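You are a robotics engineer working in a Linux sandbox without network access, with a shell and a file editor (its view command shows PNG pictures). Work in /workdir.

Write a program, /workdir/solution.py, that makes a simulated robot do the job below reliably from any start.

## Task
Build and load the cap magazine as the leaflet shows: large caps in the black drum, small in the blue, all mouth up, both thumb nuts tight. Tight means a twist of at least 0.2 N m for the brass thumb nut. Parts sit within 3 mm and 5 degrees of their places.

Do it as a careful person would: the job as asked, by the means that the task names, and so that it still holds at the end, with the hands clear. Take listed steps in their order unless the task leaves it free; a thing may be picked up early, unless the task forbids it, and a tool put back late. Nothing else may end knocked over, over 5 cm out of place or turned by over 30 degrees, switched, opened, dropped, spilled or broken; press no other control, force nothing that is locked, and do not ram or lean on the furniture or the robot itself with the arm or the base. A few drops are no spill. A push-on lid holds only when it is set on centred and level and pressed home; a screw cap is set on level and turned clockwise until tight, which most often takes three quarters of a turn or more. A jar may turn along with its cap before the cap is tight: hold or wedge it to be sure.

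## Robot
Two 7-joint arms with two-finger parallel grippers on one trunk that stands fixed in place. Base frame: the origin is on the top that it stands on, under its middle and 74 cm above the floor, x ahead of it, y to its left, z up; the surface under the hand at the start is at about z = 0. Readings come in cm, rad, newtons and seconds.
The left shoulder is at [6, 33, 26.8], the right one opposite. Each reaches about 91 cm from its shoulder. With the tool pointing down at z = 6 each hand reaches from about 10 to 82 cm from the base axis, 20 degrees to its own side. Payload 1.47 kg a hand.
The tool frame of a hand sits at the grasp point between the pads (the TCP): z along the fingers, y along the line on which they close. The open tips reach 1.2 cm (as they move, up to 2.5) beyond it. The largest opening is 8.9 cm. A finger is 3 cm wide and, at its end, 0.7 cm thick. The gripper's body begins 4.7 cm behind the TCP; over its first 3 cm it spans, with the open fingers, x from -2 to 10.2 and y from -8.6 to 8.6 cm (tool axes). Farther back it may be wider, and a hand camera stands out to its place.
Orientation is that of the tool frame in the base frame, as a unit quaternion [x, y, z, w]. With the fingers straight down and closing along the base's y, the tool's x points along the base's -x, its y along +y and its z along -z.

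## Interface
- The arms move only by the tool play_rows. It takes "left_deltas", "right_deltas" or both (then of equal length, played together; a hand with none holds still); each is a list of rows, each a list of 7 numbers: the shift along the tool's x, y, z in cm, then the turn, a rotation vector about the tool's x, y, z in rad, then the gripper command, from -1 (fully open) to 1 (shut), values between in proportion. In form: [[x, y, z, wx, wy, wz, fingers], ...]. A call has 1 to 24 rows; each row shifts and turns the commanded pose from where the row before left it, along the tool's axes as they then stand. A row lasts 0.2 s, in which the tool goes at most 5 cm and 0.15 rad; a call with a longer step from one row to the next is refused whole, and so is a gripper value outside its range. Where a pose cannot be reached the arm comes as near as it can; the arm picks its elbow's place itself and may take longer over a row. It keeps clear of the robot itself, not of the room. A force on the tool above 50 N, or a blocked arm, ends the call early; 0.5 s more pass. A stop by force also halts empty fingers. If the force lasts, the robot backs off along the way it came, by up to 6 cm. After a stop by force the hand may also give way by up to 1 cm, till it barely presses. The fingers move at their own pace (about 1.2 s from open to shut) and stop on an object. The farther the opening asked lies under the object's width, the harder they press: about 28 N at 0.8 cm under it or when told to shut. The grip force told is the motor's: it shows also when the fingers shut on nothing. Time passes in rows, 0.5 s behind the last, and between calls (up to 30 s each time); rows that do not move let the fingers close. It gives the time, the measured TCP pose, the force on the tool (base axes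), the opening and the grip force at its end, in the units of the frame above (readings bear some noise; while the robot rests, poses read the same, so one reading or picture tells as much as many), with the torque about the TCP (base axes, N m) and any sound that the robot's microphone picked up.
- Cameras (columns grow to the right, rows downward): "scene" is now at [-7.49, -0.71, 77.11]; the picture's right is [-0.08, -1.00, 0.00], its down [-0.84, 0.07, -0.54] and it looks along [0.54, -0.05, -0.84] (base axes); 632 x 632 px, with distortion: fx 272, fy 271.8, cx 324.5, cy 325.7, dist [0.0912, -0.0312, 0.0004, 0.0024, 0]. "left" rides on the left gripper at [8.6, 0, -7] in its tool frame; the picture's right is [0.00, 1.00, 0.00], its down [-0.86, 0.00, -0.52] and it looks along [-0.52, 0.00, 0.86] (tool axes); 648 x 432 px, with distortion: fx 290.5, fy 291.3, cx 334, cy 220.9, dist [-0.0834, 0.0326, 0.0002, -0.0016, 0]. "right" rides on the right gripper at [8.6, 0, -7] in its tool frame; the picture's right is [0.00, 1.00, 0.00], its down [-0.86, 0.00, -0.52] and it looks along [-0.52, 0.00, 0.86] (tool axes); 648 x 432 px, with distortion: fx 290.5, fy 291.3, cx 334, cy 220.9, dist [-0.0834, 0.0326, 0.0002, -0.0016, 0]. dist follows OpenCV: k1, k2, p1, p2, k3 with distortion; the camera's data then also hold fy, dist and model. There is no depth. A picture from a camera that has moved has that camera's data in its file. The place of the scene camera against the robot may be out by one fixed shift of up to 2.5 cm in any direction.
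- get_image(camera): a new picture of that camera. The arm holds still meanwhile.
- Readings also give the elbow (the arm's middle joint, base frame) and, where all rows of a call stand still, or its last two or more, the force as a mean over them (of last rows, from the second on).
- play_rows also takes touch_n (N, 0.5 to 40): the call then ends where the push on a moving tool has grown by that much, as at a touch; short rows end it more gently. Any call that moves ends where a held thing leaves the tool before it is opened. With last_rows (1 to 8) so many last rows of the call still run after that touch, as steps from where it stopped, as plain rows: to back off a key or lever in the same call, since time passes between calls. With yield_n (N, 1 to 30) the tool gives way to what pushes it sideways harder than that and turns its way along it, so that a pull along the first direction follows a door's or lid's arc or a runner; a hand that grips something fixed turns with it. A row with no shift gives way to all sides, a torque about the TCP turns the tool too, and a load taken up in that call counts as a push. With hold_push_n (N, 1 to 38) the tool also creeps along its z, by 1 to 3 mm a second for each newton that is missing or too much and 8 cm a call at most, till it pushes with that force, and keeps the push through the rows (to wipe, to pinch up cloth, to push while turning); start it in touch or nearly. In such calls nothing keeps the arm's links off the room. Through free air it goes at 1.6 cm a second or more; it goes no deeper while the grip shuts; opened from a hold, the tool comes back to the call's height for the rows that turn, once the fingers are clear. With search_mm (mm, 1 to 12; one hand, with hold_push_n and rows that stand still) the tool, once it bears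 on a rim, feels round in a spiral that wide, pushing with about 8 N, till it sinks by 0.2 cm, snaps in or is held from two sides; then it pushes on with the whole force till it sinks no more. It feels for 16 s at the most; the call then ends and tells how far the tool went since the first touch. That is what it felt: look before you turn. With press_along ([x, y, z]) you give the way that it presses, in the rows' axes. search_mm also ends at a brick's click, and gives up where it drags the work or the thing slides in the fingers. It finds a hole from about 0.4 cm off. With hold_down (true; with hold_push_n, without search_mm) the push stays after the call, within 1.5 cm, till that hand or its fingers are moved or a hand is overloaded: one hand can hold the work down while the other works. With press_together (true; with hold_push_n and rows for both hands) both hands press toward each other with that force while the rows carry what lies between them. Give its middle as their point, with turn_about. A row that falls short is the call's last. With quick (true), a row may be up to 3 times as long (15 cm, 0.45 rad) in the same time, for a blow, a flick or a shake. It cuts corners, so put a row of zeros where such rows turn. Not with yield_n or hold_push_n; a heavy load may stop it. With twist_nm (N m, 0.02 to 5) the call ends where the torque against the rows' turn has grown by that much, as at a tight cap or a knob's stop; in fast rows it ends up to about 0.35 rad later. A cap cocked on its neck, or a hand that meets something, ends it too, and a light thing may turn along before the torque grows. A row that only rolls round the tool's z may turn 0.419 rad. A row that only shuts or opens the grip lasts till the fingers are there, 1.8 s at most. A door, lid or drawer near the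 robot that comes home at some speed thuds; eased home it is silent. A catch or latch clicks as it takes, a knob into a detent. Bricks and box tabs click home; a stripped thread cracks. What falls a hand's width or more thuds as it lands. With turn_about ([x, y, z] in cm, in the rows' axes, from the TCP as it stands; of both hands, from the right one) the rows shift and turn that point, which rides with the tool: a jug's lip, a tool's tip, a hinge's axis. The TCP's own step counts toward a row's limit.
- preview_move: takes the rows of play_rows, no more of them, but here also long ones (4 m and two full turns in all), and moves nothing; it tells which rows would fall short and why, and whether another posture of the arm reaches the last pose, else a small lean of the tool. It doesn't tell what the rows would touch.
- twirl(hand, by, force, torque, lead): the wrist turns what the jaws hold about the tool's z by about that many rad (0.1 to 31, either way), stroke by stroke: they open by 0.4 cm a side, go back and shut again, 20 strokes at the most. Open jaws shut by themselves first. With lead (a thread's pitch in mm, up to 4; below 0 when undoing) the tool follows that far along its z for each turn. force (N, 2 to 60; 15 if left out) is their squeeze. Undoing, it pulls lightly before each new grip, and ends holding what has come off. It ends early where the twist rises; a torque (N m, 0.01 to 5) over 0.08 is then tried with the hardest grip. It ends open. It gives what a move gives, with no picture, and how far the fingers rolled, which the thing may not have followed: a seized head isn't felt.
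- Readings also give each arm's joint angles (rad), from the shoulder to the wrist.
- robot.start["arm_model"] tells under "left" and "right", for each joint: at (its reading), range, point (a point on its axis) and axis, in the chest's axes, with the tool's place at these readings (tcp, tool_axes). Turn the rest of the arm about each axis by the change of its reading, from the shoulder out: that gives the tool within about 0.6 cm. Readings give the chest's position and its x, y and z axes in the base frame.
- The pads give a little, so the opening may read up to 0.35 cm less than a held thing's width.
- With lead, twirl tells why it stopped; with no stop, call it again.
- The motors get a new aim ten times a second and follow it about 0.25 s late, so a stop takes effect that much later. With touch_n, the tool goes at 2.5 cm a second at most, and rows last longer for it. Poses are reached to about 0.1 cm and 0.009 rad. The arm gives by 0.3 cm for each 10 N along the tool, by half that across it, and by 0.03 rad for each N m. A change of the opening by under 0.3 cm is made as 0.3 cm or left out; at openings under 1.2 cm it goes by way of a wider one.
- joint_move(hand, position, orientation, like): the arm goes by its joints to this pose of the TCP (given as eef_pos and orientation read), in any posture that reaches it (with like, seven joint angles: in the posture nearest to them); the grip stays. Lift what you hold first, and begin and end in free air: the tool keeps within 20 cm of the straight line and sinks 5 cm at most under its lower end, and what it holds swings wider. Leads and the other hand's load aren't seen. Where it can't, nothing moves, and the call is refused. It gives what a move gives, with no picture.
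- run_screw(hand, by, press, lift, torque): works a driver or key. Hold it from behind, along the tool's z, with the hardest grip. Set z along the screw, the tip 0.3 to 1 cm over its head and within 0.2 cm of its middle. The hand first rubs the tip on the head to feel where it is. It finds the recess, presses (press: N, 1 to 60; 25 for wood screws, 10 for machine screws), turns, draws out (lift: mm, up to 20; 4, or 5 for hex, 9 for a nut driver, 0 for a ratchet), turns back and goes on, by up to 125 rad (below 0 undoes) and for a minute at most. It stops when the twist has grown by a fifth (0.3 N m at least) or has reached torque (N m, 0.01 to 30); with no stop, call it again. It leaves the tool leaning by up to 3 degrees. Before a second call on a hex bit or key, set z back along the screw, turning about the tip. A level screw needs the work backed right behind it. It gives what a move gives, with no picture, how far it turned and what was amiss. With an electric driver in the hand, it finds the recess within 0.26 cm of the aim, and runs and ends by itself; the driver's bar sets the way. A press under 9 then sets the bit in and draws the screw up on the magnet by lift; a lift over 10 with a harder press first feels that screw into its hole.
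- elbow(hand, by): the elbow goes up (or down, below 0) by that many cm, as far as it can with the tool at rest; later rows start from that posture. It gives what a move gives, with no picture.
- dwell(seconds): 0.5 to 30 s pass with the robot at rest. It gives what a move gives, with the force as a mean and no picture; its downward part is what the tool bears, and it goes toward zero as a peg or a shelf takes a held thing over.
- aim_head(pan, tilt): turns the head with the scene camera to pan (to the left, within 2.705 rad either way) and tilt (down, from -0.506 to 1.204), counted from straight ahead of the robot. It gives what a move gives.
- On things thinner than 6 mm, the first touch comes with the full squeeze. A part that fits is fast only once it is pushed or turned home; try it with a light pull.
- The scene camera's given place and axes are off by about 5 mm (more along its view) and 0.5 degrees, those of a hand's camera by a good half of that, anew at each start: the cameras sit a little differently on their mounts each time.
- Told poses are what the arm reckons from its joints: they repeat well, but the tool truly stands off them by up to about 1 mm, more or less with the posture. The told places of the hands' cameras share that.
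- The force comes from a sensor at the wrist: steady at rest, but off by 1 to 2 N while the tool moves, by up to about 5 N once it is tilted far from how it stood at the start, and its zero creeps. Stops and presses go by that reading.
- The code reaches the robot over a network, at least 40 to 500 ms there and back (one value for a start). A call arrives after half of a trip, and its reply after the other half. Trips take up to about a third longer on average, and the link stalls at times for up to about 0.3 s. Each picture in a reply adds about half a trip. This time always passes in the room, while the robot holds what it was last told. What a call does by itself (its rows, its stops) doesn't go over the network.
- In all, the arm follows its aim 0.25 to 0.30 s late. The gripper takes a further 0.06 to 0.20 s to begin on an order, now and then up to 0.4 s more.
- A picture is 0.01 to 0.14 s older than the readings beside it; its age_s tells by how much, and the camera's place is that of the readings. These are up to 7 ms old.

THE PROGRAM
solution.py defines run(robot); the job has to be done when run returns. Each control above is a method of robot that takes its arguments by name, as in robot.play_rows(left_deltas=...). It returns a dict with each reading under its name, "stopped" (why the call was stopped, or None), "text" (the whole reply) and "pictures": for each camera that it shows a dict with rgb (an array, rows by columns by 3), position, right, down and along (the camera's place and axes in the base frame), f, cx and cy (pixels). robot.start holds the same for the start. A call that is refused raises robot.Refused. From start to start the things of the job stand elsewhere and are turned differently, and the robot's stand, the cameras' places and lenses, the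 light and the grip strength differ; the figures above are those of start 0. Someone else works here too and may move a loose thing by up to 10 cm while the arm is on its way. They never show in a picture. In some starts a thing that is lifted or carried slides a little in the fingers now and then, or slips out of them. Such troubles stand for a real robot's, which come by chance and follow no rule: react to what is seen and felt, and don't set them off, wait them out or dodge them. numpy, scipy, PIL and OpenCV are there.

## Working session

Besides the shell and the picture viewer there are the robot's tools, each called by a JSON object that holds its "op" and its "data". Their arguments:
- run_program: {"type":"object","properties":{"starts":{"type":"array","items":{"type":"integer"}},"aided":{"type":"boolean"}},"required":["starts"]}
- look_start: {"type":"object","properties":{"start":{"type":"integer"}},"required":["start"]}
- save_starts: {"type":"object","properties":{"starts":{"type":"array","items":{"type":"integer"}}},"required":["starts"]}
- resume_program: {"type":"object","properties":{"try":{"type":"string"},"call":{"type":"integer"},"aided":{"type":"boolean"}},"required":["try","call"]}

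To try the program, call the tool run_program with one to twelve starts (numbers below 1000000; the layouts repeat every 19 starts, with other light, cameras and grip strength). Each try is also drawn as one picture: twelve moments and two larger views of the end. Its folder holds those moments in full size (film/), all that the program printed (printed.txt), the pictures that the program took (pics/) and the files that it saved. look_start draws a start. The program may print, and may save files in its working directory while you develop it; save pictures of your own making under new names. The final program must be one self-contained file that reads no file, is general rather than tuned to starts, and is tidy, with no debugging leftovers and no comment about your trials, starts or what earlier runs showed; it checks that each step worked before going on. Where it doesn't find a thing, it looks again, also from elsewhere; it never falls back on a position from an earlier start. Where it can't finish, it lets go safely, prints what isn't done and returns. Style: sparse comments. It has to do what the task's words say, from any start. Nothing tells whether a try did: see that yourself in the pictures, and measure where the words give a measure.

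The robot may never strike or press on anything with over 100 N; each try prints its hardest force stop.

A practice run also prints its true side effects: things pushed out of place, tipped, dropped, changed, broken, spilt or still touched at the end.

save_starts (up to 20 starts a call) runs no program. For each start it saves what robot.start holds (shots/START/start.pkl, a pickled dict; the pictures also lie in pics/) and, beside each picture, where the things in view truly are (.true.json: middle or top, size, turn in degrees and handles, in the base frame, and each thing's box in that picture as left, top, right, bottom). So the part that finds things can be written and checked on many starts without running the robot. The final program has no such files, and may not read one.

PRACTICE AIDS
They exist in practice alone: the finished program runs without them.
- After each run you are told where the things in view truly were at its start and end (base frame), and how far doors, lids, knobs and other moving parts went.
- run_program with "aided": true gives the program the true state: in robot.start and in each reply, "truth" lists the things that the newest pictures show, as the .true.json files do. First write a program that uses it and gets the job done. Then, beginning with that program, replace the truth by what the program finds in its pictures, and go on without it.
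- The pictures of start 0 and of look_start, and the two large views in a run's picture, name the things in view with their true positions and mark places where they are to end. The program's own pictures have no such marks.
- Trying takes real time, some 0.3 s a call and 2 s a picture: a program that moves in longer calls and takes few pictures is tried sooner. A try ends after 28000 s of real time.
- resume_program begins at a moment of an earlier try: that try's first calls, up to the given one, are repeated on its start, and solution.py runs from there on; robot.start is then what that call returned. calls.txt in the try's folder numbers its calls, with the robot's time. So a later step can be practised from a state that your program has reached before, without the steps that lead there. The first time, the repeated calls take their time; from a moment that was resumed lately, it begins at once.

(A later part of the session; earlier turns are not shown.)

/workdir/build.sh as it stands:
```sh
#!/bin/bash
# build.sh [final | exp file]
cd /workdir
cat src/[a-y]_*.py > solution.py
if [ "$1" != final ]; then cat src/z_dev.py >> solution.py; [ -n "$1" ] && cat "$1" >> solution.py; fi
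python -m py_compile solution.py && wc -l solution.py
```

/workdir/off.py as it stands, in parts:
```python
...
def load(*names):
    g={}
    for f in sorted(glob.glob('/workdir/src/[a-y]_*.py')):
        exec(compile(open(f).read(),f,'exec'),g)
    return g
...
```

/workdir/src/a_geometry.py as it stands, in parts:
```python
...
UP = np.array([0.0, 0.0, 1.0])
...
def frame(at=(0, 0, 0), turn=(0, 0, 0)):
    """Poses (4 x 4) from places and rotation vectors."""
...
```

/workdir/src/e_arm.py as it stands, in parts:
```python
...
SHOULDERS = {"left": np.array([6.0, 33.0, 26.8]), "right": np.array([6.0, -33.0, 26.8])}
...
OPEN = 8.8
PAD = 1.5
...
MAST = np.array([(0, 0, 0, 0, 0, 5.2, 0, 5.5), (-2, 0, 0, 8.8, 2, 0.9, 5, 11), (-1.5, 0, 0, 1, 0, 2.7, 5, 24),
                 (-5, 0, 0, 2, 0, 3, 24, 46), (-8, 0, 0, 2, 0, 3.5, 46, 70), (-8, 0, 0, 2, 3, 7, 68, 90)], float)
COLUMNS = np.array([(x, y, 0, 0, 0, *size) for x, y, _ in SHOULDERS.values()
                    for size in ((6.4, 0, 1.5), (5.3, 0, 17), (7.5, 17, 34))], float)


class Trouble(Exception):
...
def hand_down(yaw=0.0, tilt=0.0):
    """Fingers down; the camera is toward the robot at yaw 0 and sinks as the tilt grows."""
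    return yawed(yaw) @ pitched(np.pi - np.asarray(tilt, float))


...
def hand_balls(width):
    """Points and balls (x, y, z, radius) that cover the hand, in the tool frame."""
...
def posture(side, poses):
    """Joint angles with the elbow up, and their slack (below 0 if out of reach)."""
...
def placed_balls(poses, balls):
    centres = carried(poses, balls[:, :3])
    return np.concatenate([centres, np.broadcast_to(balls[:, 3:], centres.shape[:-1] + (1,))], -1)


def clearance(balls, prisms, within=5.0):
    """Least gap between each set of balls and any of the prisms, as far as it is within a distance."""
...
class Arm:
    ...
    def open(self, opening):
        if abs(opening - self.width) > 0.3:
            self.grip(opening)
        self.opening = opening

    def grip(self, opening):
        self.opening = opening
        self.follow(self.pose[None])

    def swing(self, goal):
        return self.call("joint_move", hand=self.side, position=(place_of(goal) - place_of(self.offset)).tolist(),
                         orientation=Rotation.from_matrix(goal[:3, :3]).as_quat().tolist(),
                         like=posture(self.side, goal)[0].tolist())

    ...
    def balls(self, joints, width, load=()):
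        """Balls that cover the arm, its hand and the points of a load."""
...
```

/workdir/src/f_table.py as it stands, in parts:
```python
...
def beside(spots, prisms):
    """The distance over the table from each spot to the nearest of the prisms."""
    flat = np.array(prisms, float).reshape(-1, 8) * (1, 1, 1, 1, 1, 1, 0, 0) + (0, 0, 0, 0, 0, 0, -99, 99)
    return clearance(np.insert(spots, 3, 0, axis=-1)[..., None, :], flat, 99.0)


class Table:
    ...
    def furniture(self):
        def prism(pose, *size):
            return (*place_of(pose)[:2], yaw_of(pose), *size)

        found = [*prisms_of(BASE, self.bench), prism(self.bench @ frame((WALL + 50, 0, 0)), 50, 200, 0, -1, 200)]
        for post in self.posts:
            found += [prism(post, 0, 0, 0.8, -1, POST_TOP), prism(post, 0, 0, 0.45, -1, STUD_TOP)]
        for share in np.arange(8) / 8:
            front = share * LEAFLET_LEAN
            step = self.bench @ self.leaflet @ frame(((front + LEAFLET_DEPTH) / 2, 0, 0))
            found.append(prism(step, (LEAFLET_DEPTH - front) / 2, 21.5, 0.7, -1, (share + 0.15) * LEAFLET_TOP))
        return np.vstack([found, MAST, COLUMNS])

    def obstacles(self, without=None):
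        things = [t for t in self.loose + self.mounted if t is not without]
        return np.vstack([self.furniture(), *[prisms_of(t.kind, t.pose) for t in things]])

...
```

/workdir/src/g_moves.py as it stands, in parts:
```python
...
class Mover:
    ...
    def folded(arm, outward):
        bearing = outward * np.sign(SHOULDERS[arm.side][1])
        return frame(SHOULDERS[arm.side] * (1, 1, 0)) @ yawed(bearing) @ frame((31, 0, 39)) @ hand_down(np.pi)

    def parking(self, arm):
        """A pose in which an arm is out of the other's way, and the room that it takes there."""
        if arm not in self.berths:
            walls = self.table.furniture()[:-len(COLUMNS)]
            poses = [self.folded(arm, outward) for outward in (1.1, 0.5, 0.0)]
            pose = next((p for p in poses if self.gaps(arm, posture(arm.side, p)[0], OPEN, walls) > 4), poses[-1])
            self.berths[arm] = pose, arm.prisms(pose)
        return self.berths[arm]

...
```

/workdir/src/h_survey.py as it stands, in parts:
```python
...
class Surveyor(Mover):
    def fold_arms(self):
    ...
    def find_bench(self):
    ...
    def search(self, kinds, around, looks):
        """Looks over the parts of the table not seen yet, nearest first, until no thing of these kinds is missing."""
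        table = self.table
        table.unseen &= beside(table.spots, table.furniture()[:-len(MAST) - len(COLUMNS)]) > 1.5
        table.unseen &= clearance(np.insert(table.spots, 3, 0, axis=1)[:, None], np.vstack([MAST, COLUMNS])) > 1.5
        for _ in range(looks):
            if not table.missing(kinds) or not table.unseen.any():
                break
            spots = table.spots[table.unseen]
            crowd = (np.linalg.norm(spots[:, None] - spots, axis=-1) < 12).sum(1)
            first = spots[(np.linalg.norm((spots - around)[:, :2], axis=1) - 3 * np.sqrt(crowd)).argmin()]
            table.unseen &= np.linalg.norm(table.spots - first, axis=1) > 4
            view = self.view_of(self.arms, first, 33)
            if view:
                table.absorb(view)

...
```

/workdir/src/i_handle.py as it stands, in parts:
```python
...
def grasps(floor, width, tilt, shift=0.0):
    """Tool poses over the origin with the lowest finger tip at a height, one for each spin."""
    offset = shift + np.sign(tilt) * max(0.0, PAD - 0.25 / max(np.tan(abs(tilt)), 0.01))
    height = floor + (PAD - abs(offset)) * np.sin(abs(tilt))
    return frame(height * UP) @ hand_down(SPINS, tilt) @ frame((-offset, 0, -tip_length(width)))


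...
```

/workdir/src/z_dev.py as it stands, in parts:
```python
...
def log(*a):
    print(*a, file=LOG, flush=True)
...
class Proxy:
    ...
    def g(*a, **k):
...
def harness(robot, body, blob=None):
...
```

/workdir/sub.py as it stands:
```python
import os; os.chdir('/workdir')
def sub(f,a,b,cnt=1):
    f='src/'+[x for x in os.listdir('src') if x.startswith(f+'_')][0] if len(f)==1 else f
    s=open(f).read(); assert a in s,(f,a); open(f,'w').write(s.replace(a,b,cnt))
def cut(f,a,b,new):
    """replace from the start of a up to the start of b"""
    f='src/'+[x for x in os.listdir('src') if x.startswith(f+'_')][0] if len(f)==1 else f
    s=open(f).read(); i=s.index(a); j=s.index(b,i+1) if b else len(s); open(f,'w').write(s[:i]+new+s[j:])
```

```bash
cd /workdir && cat > tmp/pr3.py <<'EOF'
import sys,re; sys.path.insert(0,'/workdir')
from off import *
P=pickle.load(open('runs/014_start5/probes.pkl','rb'))
class R: start=pickle.load(open('shots/5/start.pkl','rb'))
A={h:Arm(R,h,{}) for h in SHOULDERS}
rows=[]
for side,T,path,oq,text,n in P:
    o='left' if side=='right' else 'right'
    C=COLUMNS[:3] if o=='left' else COLUMNS[3:]
    upper=np.array([(x,y,0,0,0,r+2,z-r-1,z+r+1) for x,y,z,r in A[o].balls(oq,OPEN) if r>1.5])
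    w=2.2 if side=='left' else 8.8
    B=A[side].balls(path[-1],w); nh=len(hand_balls(w))
    hb=hand_balls(w)
    groups={'fing':B[:nh][hb[:,2]>-4.9],'hand':B[:nh][(hb[:,2]<=-4.9)&(hb[:,2]>-16)],'link7':B[:nh][hb[:,2]<=-16],'wrist':B[nh:]}
    why='ok' if 'every' in text else 'body' if 'body' in text else 'other'
    m=re.search(r'short by ([\d.]+) cm',text)
    rows.append((why,side,[[clearance(g[None],ob,20)[0] for g in groups.values()] for ob in (C[:2],C[2:],upper)],float(m.group(1)) if m else 0,clearance(B[None],MAST,20)[0]))
print('low column | shoulder | upper arm  (fingers hand link7 wrist)')
for why in ('body','other','ok'):
    for r in sorted([r for r in rows if r[0]==why],key=lambda r:np.min(r[2]))[:26 if why!='ok' else 14]:
        print(f'{why:5}',r[1][0],r[3],*[np.array(x).round(1) for x in r[2][:2]],np.round(np.min(r[2][2]),1),'mast %.1f'%r[4])
EOF
python tmp/pr3.py | tr -s ' '
```

```text
low column | shoulder | upper arm (fingers hand link7 wrist)
body r 4.3 [-1.9 -2.4 4.5 10.8] [8.9 0.5 2.1 3.2] 5.9 mast 1.5
body r 2.1 [-1.2 -1.6 6.9 14.6] [5.1 1.4 3.9 9. ] 9.7 mast 4.0
body l 0.7 [ 1.7 2.4 12.3 17.2] [ 6.5 -0.9 9.5 11.9] 14.8 mast 12.3
body l 1.7 [ 1. 1.4 8.5 15. ] [ 5. -0.6 4.1 8.2] 11.0 mast 8.6
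body r 3.1 [ 4.4 -0.4 7.9 13.3] [10.1 1.6 5. 8.5] 13.6 mast 12.4
body r 3.3 [ 3.4 -0.1 2. 7.9] [10. 1.5 0.2 1.4] 7.8 mast 2.6
body l 1.0 [ 7. 2.8 5.1 12.7] [7.5 0.1 1.8 1.3] 2.5 mast 1.3
body l 2.5 [ 0.3 0.4 4.7 12.4] [8.6 0.3 2. 6.3] 8.0 mast 2.3
body r 1.1 [ 1.5 3.1 10.2 15. ] [5.8 0.9 6.7 7.9] 13.5 mast 12.8
body r 0.9 [2.2 1.9 8. 9.4] [8.7 3.8 5.5 5.4] 10.4 mast 8.1
body l 2.5 [20. 20. 20. 20.] [20. 20. 20. 20.] 16.2 mast -1.0
other l 0.6 [-0.8 1.3 8.5 13. ] [ 5.1 -0.7 4.9 6. ] 11.9 mast 12.0
other l 0.8 [12.8 3.3 7.7 15.5] [11.8 3.8 -0.7 6.4] 6.5 mast 2.6
other r 0.7 [-0.6 -0.7 3.9 12. ] [ 8.4 -0.3 0.7 6.4] 8.8 mast 5.6
other r 1.7 [ 0.7 0.3 3.9 12.3] [ 8.3 -0.7 -0.4 6.4] 8.1 mast 4.4
other r 0.5 [ 0.1 -0.6 5.1 11. ] [8.6 0.4 2.5 4.3] 10.7 mast 10.7
other r 2.2 [ 6.6 4.6 5.1 13.1] [ 9.9 2.4 -0. 6.9] 8.3 mast 4.1
other l 3.6 [ 1.5 1.1 4.1 10.3] [8.4 0.1 0.9 2.1] 4.5 mast -0.5
other l 0.8 [ 3.3 3.2 14. 18. ] [ 7.9 0.2 11.3 12.9] 18.4 mast 16.2
other r 0.4 [ 3.1 3.3 13.5 16.7] [ 7. 0.2 10.8 11.9] 17.4 mast 16.5
other l 2.3 [ 4.2 3.1 7.6 16.1] [5. 0.6 1. 7.8] 6.0 mast 4.8
other l 1.3 [ 4. 2.9 8.3 12.1] [5.1 0.7 3.1 2.9] 8.5 mast 8.8
other l 0.7 [ 1.1 2.6 7.4 11.6] [9.1 2.5 4.8 4.5] 5.8 mast 0.7
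other l 1.8 [ 9.6 2.7 6.4 13.6] [11.7 3.9 1.2 6.9] 6.9 mast 1.6
other r 2.9 [12. 8. 8.2 15.5] [11.3 5.2 1.2 7.1] 8.4 mast 2.3
other l 4.2 [ 5.1 3.6 8.6 15.6] [5.5 1.2 2.4 7.1] 10.1 mast 9.1
other l 2.1 [ 4.3 2.8 7.9 16.3] [5.3 1.3 3.4 9.5] 8.9 mast 4.1
other r 1.1 [10.7 8. 8.7 16. ] [10. 5. 1.5 8.5] 9.3 mast 8.3
other r 0.9 [ 1.5 2.2 6.2 14.6] [ 8.5 2.3 3.2 10.1] 9.0 mast 1.3
other l 0.9 [19.5 8.7 10.3 16.9] [18.2 9.1 1.7 8.5] 8.4 mast 1.6
other r 3.4 [ 3.7 3.1 6.4 14. ] [8.7 1.8 2.3 8. ] 10.5 mast 7.6
other l 1.5 [ 9.9 4.8 9.4 15.3] [9.2 3.6 2.4 7.5] 11.7 mast 11.8
other l 1.0 [ 4.2 3.5 7.6 10.5] [9.9 3. 4.7 4.6] 10.6 mast 9.9
other l 2.0 [13.3 8.1 10.4 16.2] [12.2 5.9 3.2 7.9] 11.0 mast 9.1
other r 1.2 [ 4. 3.4 10.3 17.4] [4.9 3.4 4.6 9.6] 10.7 mast 10.7
ok r 0 [19.4 11.6 8.6 15.1] [18.2 9.3 1. 7.5] 8.4 mast 2.2
ok l 0 [ 1.7 3.1 8.4 12.5] [9.7 2.6 5.8 8. ] 11.8 mast 9.7
ok r 0 [ 5.6 3.9 14.2 17.8] [11.9 2. 11.9 13.9] 17.2 mast 12.2
ok r 0 [ 6.2 5.1 16. 19.9] [ 9.1 2.3 13.3 14.9] 17.2 mast 13.3
ok l 0 [ 4.3 3.5 10.4 16.6] [ 5.9 2.8 7.5 10.7] 13.2 mast 10.7
ok l 0 [ 6.9 5.2 7.8 15.4] [10. 2.9 4.3 9.2] 8.2 mast 2.3
ok l 0 [ 8.1 3.5 11.3 14.8] [12.1 3. 8.6 9.4] 15.9 mast 15.2
ok r 0 [ 3. 5.8 15.3 18.6] [11. 3.7 13.2 15.5] 19.9 mast 16.3
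ok r 0 [ 6.4 5.4 11. 17.5] [7.4 3.2 6.4 9.3] 6.1 mast 0.9
ok r 0 [ 4.6 5.4 12.3 16.8] [ 7.4 3.2 9.1 11.2] 13.6 mast 10.6
ok l 0 [ 6.7 5.2 8. 14.2] [10.2 3.3 5.5 8.5] 12.3 mast 10.4
ok l 0 [ 8.7 7.1 9.6 16. ] [11. 4.8 5.9 10.7] 8.6 mast -0.1
ok l 0 [ 7.5 7.7 17.7 20. ] [10.4 5.1 15.1 16.9] 16.5 mast 8.9
ok r 0 [ 6.9 6.4 12. 14.6] [6.7 5.7 6.6 5.6] 12.1 mast 11.5
```

```bash
cd /workdir && cp -r src tmp/src_v2 && python - <<'EOF'
from sub import *
sub('e','''                    for size in ((6.4, 0, 1.5), (5.3, 0, 17), (7.5, 17, 34))], float)
''','''                    for size in ((6.4, 0, 1.5), (5.3, 0, 17), (7.5, 17, 34))], float)
KEEP_OUT = np.vstack([MAST, COLUMNS, [(x, y, 0, 0, 0, 9.4, 17, 35) for x, y, _ in SHOULDERS.values()]])
''')
sub('f','''        return np.vstack([found, MAST, COLUMNS])
''','''        return np.array(found)
''')
sub('f','''        return np.vstack([self.furniture(), *[prisms_of''','''        return np.vstack([self.furniture(), KEEP_OUT, *[prisms_of''')
sub('g','''            walls = self.table.furniture()[:-len(COLUMNS)]
''','''            walls = np.vstack([self.table.furniture(), MAST])
''')
sub('h','''beside(table.spots, table.furniture()[:-len(MAST) - len(COLUMNS)]) > 1.5''','''beside(table.spots, table.furniture()) > 1.5''')
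EOF
grep -n "furniture()" src/*.py tmp/mock.py; time python tmp/mock.py 12,15,16,1 0 0
```

```text
src/f_table.py:72:        return np.vstack([self.furniture(), KEEP_OUT, *[prisms_of(t.kind, t.pose) for t in things]])
src/g_moves.py:31:            walls = np.vstack([self.table.furniture(), MAST])
src/h_survey.py:85:        table.unseen &= beside(table.spots, table.furniture()) > 1.5
12 FAIL ['small cap'] t=310 think=27 calls=201 takes=13 rescues=0 maxcost=7.1 {'there is no way to take a small cap': 12} [] drops 0
15 FAIL ['small cap'] t=304 think=36 calls=199 takes=13 rescues=0 maxcost=4.7 {'there is no way to take a small cap': 12} [] drops 0
16 OK   t=653 think=25 calls=264 takes=17 rescues=0 maxcost=4.5 {} [] drops 0
1 OK   t=682 think=35 calls=278 takes=18 rescues=1 maxcost=7.5 {'there is no free way': 1} [] drops 0
real	2m24.684s
user	2m21.512s
sys	0m3.368s
```

```bash
cd /workdir && cat > tmp/e_probe.py <<'EOF'
def body(job):
    R = job.robot; L, Rt = job.arms
    job.fold_arms(); job.table = job.find_bench()
    probes = []
    for arm, other in ((Rt, L), (L, Rt)):
        other.swing(job.parking(other)[0])
        arm.swing(frame((30, -12, 16)) @ hand_down(-2.2 if arm is Rt else 2.2)); arm.grip(2.2)
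        for at in ((2.6, -24.5, 0), (10.1, -25, 0)):
            for tilt in (0, -0.3, 0.3, -0.55, 0.55, -0.85):
                for k, P in enumerate(frame(at) @ grasps(0.65, 1.3, tilt)):
                    if clearance(placed_balls(P, hand_balls(2.2))[None], np.vstack([MAST, COLUMNS]))[0] < 0.5: continue
                    if k % 2 and abs(tilt) < .5: continue
                    try: r = R.r.preview_move(**{arm.side + '_deltas': arm.rows(P[None])})
                    except R.Refused as e: log('refused', e); continue
                    probes.append((arm.side, at, tilt, k, P, r['text']))
        arm.swing(job.folded(arm, 0.0)); other.swing(job.folded(other, 0.0))
    log({k: v for k, v in r.items() if k != 'pictures'})
    pickle.dump(probes, open('probes.pkl', 'wb'))
    job.active = None
def run(robot):
    harness(robot, body)
EOF
./build.sh tmp/e_probe.py
```

```text
1754 solution.py
```

{"op": "run_program", "data": {"starts": [12], "aided": true}}

```text
start 12: the program ran to its end; ended at 32 s after 67 calls; force stops 0; side effects: none; picture: runs/015_start12/film.png
truly, at the start (base frame, cm): black drum middle [18.6, 2.7, 1.3], turned -165.0 degrees; large weld cap middle [36.5, 17.0, 1.0], turned 145.0 degrees; large weld cap middle [33.9, 20.4, 1.0], turned -92.0 degrees; large weld cap middle [41.4, 14.0, 1.0], turned -40.0 degrees; large weld cap middle [0.5, 12.3, 1.0], turned -100.0 degrees; large weld cap middle [6.7, 10.6, 1.0], turned 108.0 degrees; large weld cap middle [24.2, 29.9, 1.0], turned -32.0 degrees; blue drum middle [36.3, -22.0, 1.3], turned -83.0 degrees; small weld cap middle [19.3, -9.6, 0.8], turned -67.0 degrees; small weld cap middle [17.9, -5.9, 0.8], turned -175.0 degrees; small weld cap middle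 [21.5, -16.0, 0.8], turned 177.0 degrees; small weld cap middle [17.9, -13.5, 0.8], turned 100.0 degrees; small weld cap middle [45.5, -25.2, 0.8], turned -6.0 degrees; small weld cap middle [2.6, -24.5, 0.8], turned 125.0 degrees; clear cover middle [42.9, -0.5, 1.6], turned -97.0 degrees; brass thumb nut middle [12.6, -7.7, 0.9], turned -63.0 degrees
truly, at the end (base frame, cm): black drum middle [18.6, 2.7, 1.3], turned -165.0 degrees; large weld cap middle [36.5, 17.0, 1.0], turned 145.0 degrees; large weld cap middle [33.9, 20.4, 1.0], turned -92.0 degrees; large weld cap middle [41.4, 14.0, 1.0], turned -40.0 degrees; large weld cap middle [0.5, 12.3, 1.0], turned -100.0 degrees; large weld cap middle [6.7, 10.6, 1.0], turned 108.0 degrees; large weld cap middle [24.2, 29.9, 1.0], turned -32.0 degrees; blue drum middle [36.3, -22.0, 1.3], turned -83.0 degrees; small weld cap middle [19.3, -9.6, 0.8], turned -67.0 degrees; small weld cap middle [17.9, -5.9, 0.8], turned -175.0 degrees; small weld cap middle [21.5, -16.0, 0.8], turned 177.0 degrees; small weld cap middle [17.9, -13.5, 0.8], turned 100.0 degrees; small weld cap middle [45.5, -25.2, 0.8], turned -6.0 degrees; small weld cap middle [2.6, -24.5, 0.8], turned 125.0 degrees; clear cover middle [42.9, -0.5, 1.6], turned -97.0 degrees; brass thumb nut middle [12.6, -7.7, 0.9], turned -63.0 degrees
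Not mounted: all parts. Last trouble: .
t 32.2 troubles []
```

```bash
cd /workdir; tail -3 runs/015_start12/log.txt | cut -c1-900; python - <<'EOF'
import sys,re; sys.path.insert(0,'/workdir')
from off import *
P=pickle.load(open('runs/015_start12/probes.pkl','rb'))
class R: start=pickle.load(open('shots/12/start.pkl','rb'))
A={h:Arm(R,h,{}) for h in SHOULDERS}
print(len(P))
for side,at,tilt,k,T,text in P:
    why='REACH' if 'every' in text else 'ANOTHER' if 'another posture' in text else 'no'
    q,sl=posture(side,T)
    B=A[side].balls(q,2.2)[None]
    print(side[0],at[0],tilt,k*15,why,'slack %.1f'%sl,'mast %.1f keep %.1f'%(clearance(B,MAST)[0],clearance(B,KEEP_OUT[-8:])[0]), (re.search(r'\(row 1: ([^;]*); short by ([\d.]+)',text) or [0,'',''])[1][-22:])
EOF
```

```text
[12] t=30.0 joint_move l n=0  [36.94 33.02 39.03] yaw -179.8 tilt 0.4 w=2.2 gf=0.1 F=[-0.1, -0.2, 0.0] q=[-0.0, -0.5, -0.0, 2.1, 0.0, 1.6, -0.0]  
[13] t=32.2 joint_move r n=0  [ 36.98 -32.95  38.98] yaw -180.0 tilt 0.1 w=2.27 gf=0.0 F=[0.1, -0.1, -0.2] q=[-0.0, -0.5, 0.0, 2.1, 0.0, 1.6, 0.0]  
{'stopped': None, 'text': 'every row is in reach', 'every row is in reach': '', 'truth': [{'name': 'black drum', 'centre': [18.6, 2.7, 1.3], 'size': [9.8, 9.8, 2.6], 'yaw': -165.0, 'tilt': 0, 'foot_top_z': [0.0, 2.6]}, {'name': 'large weld cap', 'centre': [36.5, 17.0, 1.0], 'size': [1.6, 1.6, 2.0], 'yaw': 145.0, 'tilt': 0, 'foot_top_z': [0.0, 2.0]}, {'name': 'large weld cap', 'centre': [33.9, 20.4, 1.0], 'size': [1.6, 1.6, 2.0], 'yaw': -92.0, 'tilt': 0, 'foot_top_z': [0.0, 2.0]}, {'name': 'large weld cap', 'centre': [41.4, 14.0, 1.0], 'size': [1.6, 1.6, 2.0], 'yaw': -40.0, 'tilt': 0, 'foot_top_z': [0.0, 2.0]}, {'name': 'large weld cap', 'centre': [0.5, 12.3, 1.0], 'size': [1.6, 1.6, 2.0], 'yaw': -100.0, 'tilt':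 0, 'foot_top_z': [0.0, 2.0]}, {'name': 'large weld cap', 'centre': [6.7, 10.6, 1.0], 'size': [1.6, 1.6, 2.0], 'yaw': 108.0, 'tilt': 0, 'foot_top_z': [0.0, 2.0]}, {'name': 'large w
54
r 2.6 0.3 300 no slack -0.7 mast 5.0 keep -6.0  meet the robot's body
r 2.6 0.55 0 no slack -0.3 mast 5.0 keep -3.5  meet the robot's body
r 2.6 0.55 225 no slack -0.3 mast 5.0 keep -4.7  meet the robot's body
r 2.6 0.55 240 no slack -0.1 mast 5.0 keep -4.3  meet the robot's body
r 2.6 0.55 255 no slack -0.0 mast 5.0 keep -3.4  meet the robot's body
r 2.6 0.55 270 REACH slack 0.1 mast 3.2 keep -2.4 
r 2.6 0.55 285 no slack 0.1 mast 2.7 keep -1.8  meet the robot's body
r 2.6 0.55 300 no slack 0.1 mast 3.9 keep -1.5  meet the robot's body
r 2.6 0.55 315 no slack 0.1 mast 5.0 keep -1.6  meet the robot's body
r 2.6 0.55 330 no slack -0.0 mast 5.0 keep -2.1  meet the robot's body
r 2.6 0.55 345 no slack -0.2 mast 5.0 keep -2.8  meet the robot's body
r 2.6 -0.85 60 no slack -0.7 mast 5.0 keep -0.9  meet the robot's body
r 2.6 -0.85 75 no slack -0.7 mast 1.8 keep -0.8  meet the robot's body
r 2.6 -0.85 135 no slack -0.8 mast 2.3 keep -0.7  meet the robot's body
r 2.6 -0.85 150 no slack -0.7 mast 4.6 keep -0.8  meet the robot's body
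r 2.6 -0.85 165 no slack -0.7 mast 5.0 keep -0.9 (1 is at the shoulder)
r 10.1 0.3 240 no slack -0.7 mast 5.0 keep -6.1 (1 is at the shoulder)
r 10.1 0.55 225 no slack 0.1 mast 5.0 keep -2.4  meet the robot's body
r 10.1 0.55 240 no slack 0.1 mast 5.0 keep -1.9  meet the robot's body
r 10.1 0.55 255 REACH slack 0.1 mast 5.0 keep -1.7 
r 10.1 0.55 270 no slack 0.0 mast 5.0 keep -1.9  meet the robot's body
r 10.1 0.55 315 no slack -0.4 mast 5.0 keep -3.5  meet the robot's body
r 10.1 -0.85 30 no slack -0.8 mast 5.0 keep -0.9  meet the robot's body
r 10.1 -0.85 45 no slack -0.9 mast 5.0 keep -0.8  meet the robot's body
r 10.1 -0.85 60 REACH slack -1.0 mast 5.0 keep -0.8 
r 10.1 -0.85 75 REACH slack -0.9 mast 5.0 keep -0.8 
r 10.1 -0.85 90 no slack -0.8 mast 3.5 keep -0.8  meet the robot's body
l 2.6 0.3 300 no slack 0.3 mast -1.5 keep 0.1  meet the robot's body
l 2.6 0.55 0 no slack 2.5 mast -6.0 keep -0.4 uld meet the other arm
l 2.6 0.55 225 no slack 0.4 mast 0.8 keep 0.5  meet the robot's body
l 2.6 0.55 240 no slack -0.2 mast -1.7 keep 0.9  meet the robot's body
l 2.6 0.55 255 no slack -1.7 mast 3.0 keep 2.0  meet the robot's body
l 2.6 0.55 270 REACH slack -1.6 mast -3.4 keep 0.7 
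l 2.6 0.55 285 ANOTHER slack -1.5 mast 0.9 keep 5.0  meet the robot's body
l 2.6 0.55 300 no slack -0.2 mast -1.2 keep 0.9  meet the robot's body
l 2.6 0.55 315 no slack 0.6 mast -3.7 keep 0.7 uld meet the other arm
l 2.6 0.55 330 no slack 1.3 mast -4.9 keep 0.6 uld meet the other arm
l 2.6 0.55 345 no slack 1.9 mast -5.0 keep 0.6 uld meet the other arm
l 2.6 -0.85 60 no slack -3.3 mast 3.9 keep -0.9  meet the robot's body
l 2.6 -0.85 75 no slack -3.4 mast -2.3 keep -0.8  meet the robot's body
l 2.6 -0.85 135 no slack 1.3 mast -7.4 keep -0.7  meet the robot's body
l 2.6 -0.85 150 no slack 1.7 mast -6.0 keep -0.8  meet the robot's body
l 2.6 -0.85 165 no slack 1.7 mast -7.5 keep -0.9  meet the robot's body
l 10.1 0.3 240 no slack 0.3 mast 3.4 keep 0.0  meet the robot's body
l 10.1 0.55 225 no slack 0.7 mast 5.0 keep 0.7  meet the robot's body
l 10.1 0.55 240 no slack -0.2 mast 3.3 keep 0.9  meet the robot's body
l 10.1 0.55 255 REACH slack -0.2 mast 5.0 keep 5.0 
l 10.1 0.55 270 no slack -1.6 mast 5.0 keep 0.6  meet the robot's body
l 10.1 0.55 315 no slack 0.4 mast 1.6 keep -0.0 uld meet the other arm
l 10.1 -0.85 30 no slack 1.7 mast 5.0 keep -0.9  meet the robot's body
l 10.1 -0.85 45 no slack 1.4 mast 5.0 keep -0.8  meet the robot's body
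l 10.1 -0.85 60 REACH slack -3.3 mast 5.0 keep -0.8 
l 10.1 -0.85 75 REACH slack -3.3 mast 4.6 keep -0.8 
l 10.1 -0.85 90 REACH slack -3.4 mast -1.8 keep -0.8 
```

```bash
cd /workdir && cat > tmp/e_probe.py <<'EOF'
def body(job):
    R = job.robot; L, Rt = job.arms
    job.fold_arms(); job.table = job.find_bench()
    probes = []
    def hold(tilt, spin):
        offset = np.sign(tilt) * (PAD - 0.75 / np.sin(abs(tilt)))
        return frame(0.85 * UP) @ hand_down(spin, tilt) @ frame((-offset, 0, -2.51))
    for arm, other in ((Rt, L), (L, Rt)):
        other.swing(job.parking(other)[0])
        arm.swing(frame((30, -12, 16)) @ hand_down(-2.2 if arm is Rt else 2.2)); arm.grip(2.2)
        for at in ((2.6, -24.5, 0), (10.1, -25, 0)):
            straight = np.arctan2(-33 - at[1], 6 - at[0])
            for tilt in (0.4, 0.55, 0.7, -0.7, -0.85, -1.0):
                for off in np.arange(-75, 76, 15):
                    P = frame(at) @ hold(tilt, straight + np.radians(off) + np.pi * (tilt < 0))
                    if posture(arm.side, P)[1] < -1.2 and arm is L: continue
                    try: r = R.r.preview_move(**{arm.side + '_deltas': arm.rows(P[None])})
                    except R.Refused as e: log('refused', e); continue
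                    probes.append((arm.side, at, tilt, off, P, r['text']))
        arm.swing(job.folded(arm, 0.0)); other.swing(job.folded(other, 0.0))
    pickle.dump(probes, open('probes.pkl', 'wb'))
    job.active = None
def run(robot):
    harness(robot, body)
EOF
./build.sh tmp/e_probe.py
```

```text
1757 solution.py
```

{"op": "run_program", "data": {"starts": [15]}}

```text
start 15: the program ran to its end; ended at 53 s after 227 calls; force stops 0; side effects: none; picture: runs/016_start15/film.png
truly, at the start (base frame, cm): black drum middle [45.1, 22.5, 1.3], turned 141.0 degrees; large weld cap middle [29.2, 32.1, 1.0], turned 118.0 degrees; large weld cap middle [22.8, 7.1, 1.0], turned -164.0 degrees; large weld cap middle [15.7, 28.5, 1.0], turned -122.0 degrees; large weld cap middle [5.8, 12.2, 1.0], turned -101.0 degrees; large weld cap middle [18.3, 3.9, 1.0], turned 95.0 degrees; large weld cap middle [10.6, -3.6, 1.0], turned 159.0 degrees; blue drum middle [46.1, -32.2, 1.3], turned -157.0 degrees; small weld cap middle [11.4, -15.6, 0.8], turned 89.0 degrees; small weld cap middle [35.8, -19.1, 0.8], turned -72.0 degrees; small weld cap middle [10.1, -25.0, 0.8], turned -92.0 degrees; small weld cap middle [36.8, -34.0, 0.8], turned 152.0 degrees; small weld cap middle [16.5, -25.9, 0.8], turned 84.0 degrees; small weld cap middle [15.5, -16.9, 0.8], turned -109.0 degrees; clear cover middle [43.9, -4.3, 1.6], turned -76.0 degrees; brass thumb nut middle [21.0, -13.0, 0.9], turned -31.0 degrees
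truly, at the end (base frame, cm): black drum middle [45.1, 22.5, 1.3], turned 141.0 degrees; large weld cap middle [29.2, 32.1, 1.0], turned 118.0 degrees; large weld cap middle [22.8, 7.1, 1.0], turned -164.0 degrees; large weld cap middle [15.7, 28.5, 1.0], turned -122.0 degrees; large weld cap middle [5.8, 12.2, 1.0], turned -101.0 degrees; large weld cap middle [18.3, 3.9, 1.0], turned 95.0 degrees; large weld cap middle [10.6, -3.6, 1.0], turned 159.0 degrees; blue drum middle [46.1, -32.2, 1.3], turned -157.0 degrees; small weld cap middle [11.4, -15.6, 0.8], turned 89.0 degrees; small weld cap middle [35.8, -19.1, 0.8], turned -72.0 degrees; small weld cap middle [10.1, -25.0, 0.8], turned -92.0 degrees; small weld cap middle [36.8, -34.0, 0.8], turned 152.0 degrees; small weld cap middle [16.5, -25.9, 0.8], turned 84.0 degrees; small weld cap middle [15.5, -16.9, 0.8], turned -109.0 degrees; clear cover middle [43.9, -4.3, 1.6], turned -76.0 degrees; brass thumb nut middle [21.0, -13.0, 0.9], turned -31.0 degrees
Not mounted: all parts. Last trouble: .
t 52.7 troubles []
```

```bash
cd /workdir; python - <<'EOF'
import sys,re,collections; sys.path.insert(0,'/workdir')
from off import *
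P=pickle.load(open('runs/016_start15/probes.pkl','rb'))
class R: start=pickle.load(open('shots/12/start.pkl','rb'))
A={h:Arm(R,h,{}) for h in SHOULDERS}
D=collections.defaultdict(dict)
for side,at,tilt,k,T,text in P:
    why='R' if 'every' in text else 'A' if 'another posture' in text else 'b' if 'body' in text else 'o' if 'other arm' in text else 'x'
    q,sl=posture(side,T)
    B=A[side].balls(q,2.2)[None]; nh=len(hand_balls(2.2)); hb=hand_balls(2.2)
    hand=B[:,:nh][:,hb[:,2]<-4]
    D[side,at[0],tilt][k]='%s%+.1f%+.0f%+.0f'%(why,sl,clearance(B,MAST,9)[0],clearance(hand,COLUMNS,9)[0])
print('code slack mast handgap'); print(' '*12,*['%9d'%k for k in range(-75,76,15)])
for key,row in D.items(): print('%s %4.1f %5.2f'%(key[0][0],*key[1:]),*['%9s'%row.get(k,'') for k in range(-75,76,15)])
EOF
```

```text
code slack mast handgap
                   -75       -60       -45       -30       -15         0        15        30        45        60        75
r  2.6  0.40 b-0.7+9+1 R-0.5+9+2 R-0.4+7+2 R-0.3+5+3 R-0.2+4+3 R-0.2+5+3 R-0.2+7+3 R-0.3+9+3 b-0.4+9+2 b-0.5+9+2 x-0.7+9+1
r  2.6  0.55 b-0.3+9+1 R-0.1+9+2 R+0.0+6+3 R+0.1+3+4 R+0.2+2+4 R+0.2+2+4 R+0.2+4+4 R+0.1+7+4 b+0.0+9+3 b-0.1+9+2 b-0.3+9+1
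r  2.6  0.70 b+0.1+9+2 R+0.3+9+3 R+0.4+5+5 R+0.5+1+5 R+0.6-2+5 R+0.6-1+6 R+0.6+2+5 R+0.5+5+5 b+0.4+8+5 b+0.3+9+3 b+0.1+9+2
r  2.6 -0.70 b-0.4+9+0 R-0.5+9+0 A-0.6+5+0 R-0.7+1+0 R-0.8-2+0 R-1.0-1-0 R-0.8+2+0 A-0.7+5+0 b-0.6+8+0 x-0.5+9+0 x-0.4+9+0
r  2.6 -0.85 b-0.6+9+1 R-0.7+7+1 R-0.7+4+1 R-0.8-1+1 b-0.9-5+2 R-1.0-3+2 R-0.9+1+2 R-0.8+3+1 b-0.7+6+1 x-0.7+9+1 x-0.6+9+1
r  2.6 -1.00 R-0.8+9+2 R-0.8+6+2 R-0.8+1+3 R-0.8-1+3 b-0.9-7+4 b-1.0-3+4 R-0.9-1+4 R-0.8+1+3 A-0.8+5+3 x-0.8+9+2 x-0.8+9+2
r 10.1  0.40 b-0.7+9+1 b-0.5+9+2 R-0.4+9+2 R-0.3+9+2 R-0.2+9+3 R-0.2+9+3 R-0.2+9+3 R-0.3+7+2 R-0.4+7+2 b-0.5+7+2 x-0.7+9+1
r 10.1  0.55 b-0.3+9+1 b-0.2+9+2 R-0.0+9+3 R+0.1+9+4 R+0.2+9+4 R+0.2+9+4 R+0.2+9+4 R+0.1+6+4 R-0.0+4+3 R-0.2+5+2 b-0.3+7+1
r 10.1  0.70 b+0.1+9+2 b+0.2+9+3 R+0.4+9+4 R+0.5+9+5 R+0.6+9+5 R+0.6+9+5 R+0.6+8+5 R+0.5+4+5 R+0.4+1+4 R+0.2+2+3 b+0.1+4+2
r 10.1 -0.70 b-0.4+9+0 b-0.5+9+0 R-0.6+9-0 R-0.7+9-0 R-0.8+9-0 R-1.0+9-0 R-0.8+8-0 R-0.7+4-0 R-0.6+1-0 R-0.5+2+0 b-0.4+4+0
r 10.1 -0.85 b-0.6+9+1 b-0.7+9+1 R-0.7+9+1 R-0.8+9+1 R-0.9+9+1 R-1.0+8+1 R-0.9+6+1 R-0.8+2+1 R-0.7-2+1 R-0.7-1+1 b-0.6+3+1
r 10.1 -1.00 b-0.8+9+2 R-0.8+9+2 R-0.8+9+3 R-0.8+9+3 R-0.9+9+3 R-1.0+7+4 R-0.9+4+3 R-0.8-0+3 b-0.8-4+3 b-0.8-3+2 b-0.8+1+2
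l  2.6  0.40 b+0.6+1+1 b+0.1-0+2 R-0.4-2+2 R-0.6-5+5 A-0.5+2-1 A-0.2-0+3 A+0.3-2+3 A+0.8-4+3 o+1.3-4+2 o+1.8-5+2 o+2.3-6+1
l  2.6  0.55 b+0.7+2+1 R+0.1-0+3                               A-0.3+0+3 A+0.3-3+4 A+0.9-5+4 o+1.5-5+3 o+2.1-6+2 o+2.3-7+1
l  2.6  0.70 b+1.0+3+2                                                   A+0.6-4+5 A+1.2-6+5 o+1.9-6+5 o+2.5-7+3 o+1.9-8+2
l  2.6 -0.70 b+1.0+3+0                                                   R+0.6-4+0 R+1.2-6+0 A+1.9-6+0 o+1.9-7+0 o+1.7-8+0
l  2.6 -0.85 b+1.4+5+1                                                             R+1.6-7+1 A+1.7-7+1 b+1.6-9+1 o+1.5-7+1
l  2.6 -1.00 R-0.2+9+5                                                             R+1.1-7+3 R+1.3-7+3 b+1.4-7+2 o+1.1-6+2
l 10.1  0.40 o+2.3+7+0 o+2.1+7+2 R+1.5+7+2 R+1.0+6+2 R+0.5+5+3 R-0.0+3+3 R-0.5+1+1 R-0.7+0+1 R-0.5+5+2 b-0.1+3+2 o+0.4+1+0
l 10.1  0.55 b+1.9+9+1 b+2.4+9+2 R+1.8+8+3 R+1.2+7+4 R+0.6+5+4 R-0.2+3+4 R-0.6+1-2                     A-0.2+3+3 o+0.5+1+1
l 10.1  0.70 b+1.4+9+2 b+2.4+9+3 R+2.1+9+4 R+1.5+9+5 R+0.8+6+5                                                   o+0.7-0+2
l 10.1 -0.70 b+1.4+9+0 b+1.9+9+0 R+2.1+9-0 R+1.5+9-0 R+0.8+6-0                                                   b+0.7-0+0
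l 10.1 -0.85 b+0.9+9+1 R+1.6+9+1 R+1.7+9+1 R+1.7+9+1                                                             b-0.2-8+4
l 10.1 -1.00 b+0.4+9+2 R+1.5+9+2 R+1.4+9+3 R+1.2+9+3                                                                      
```

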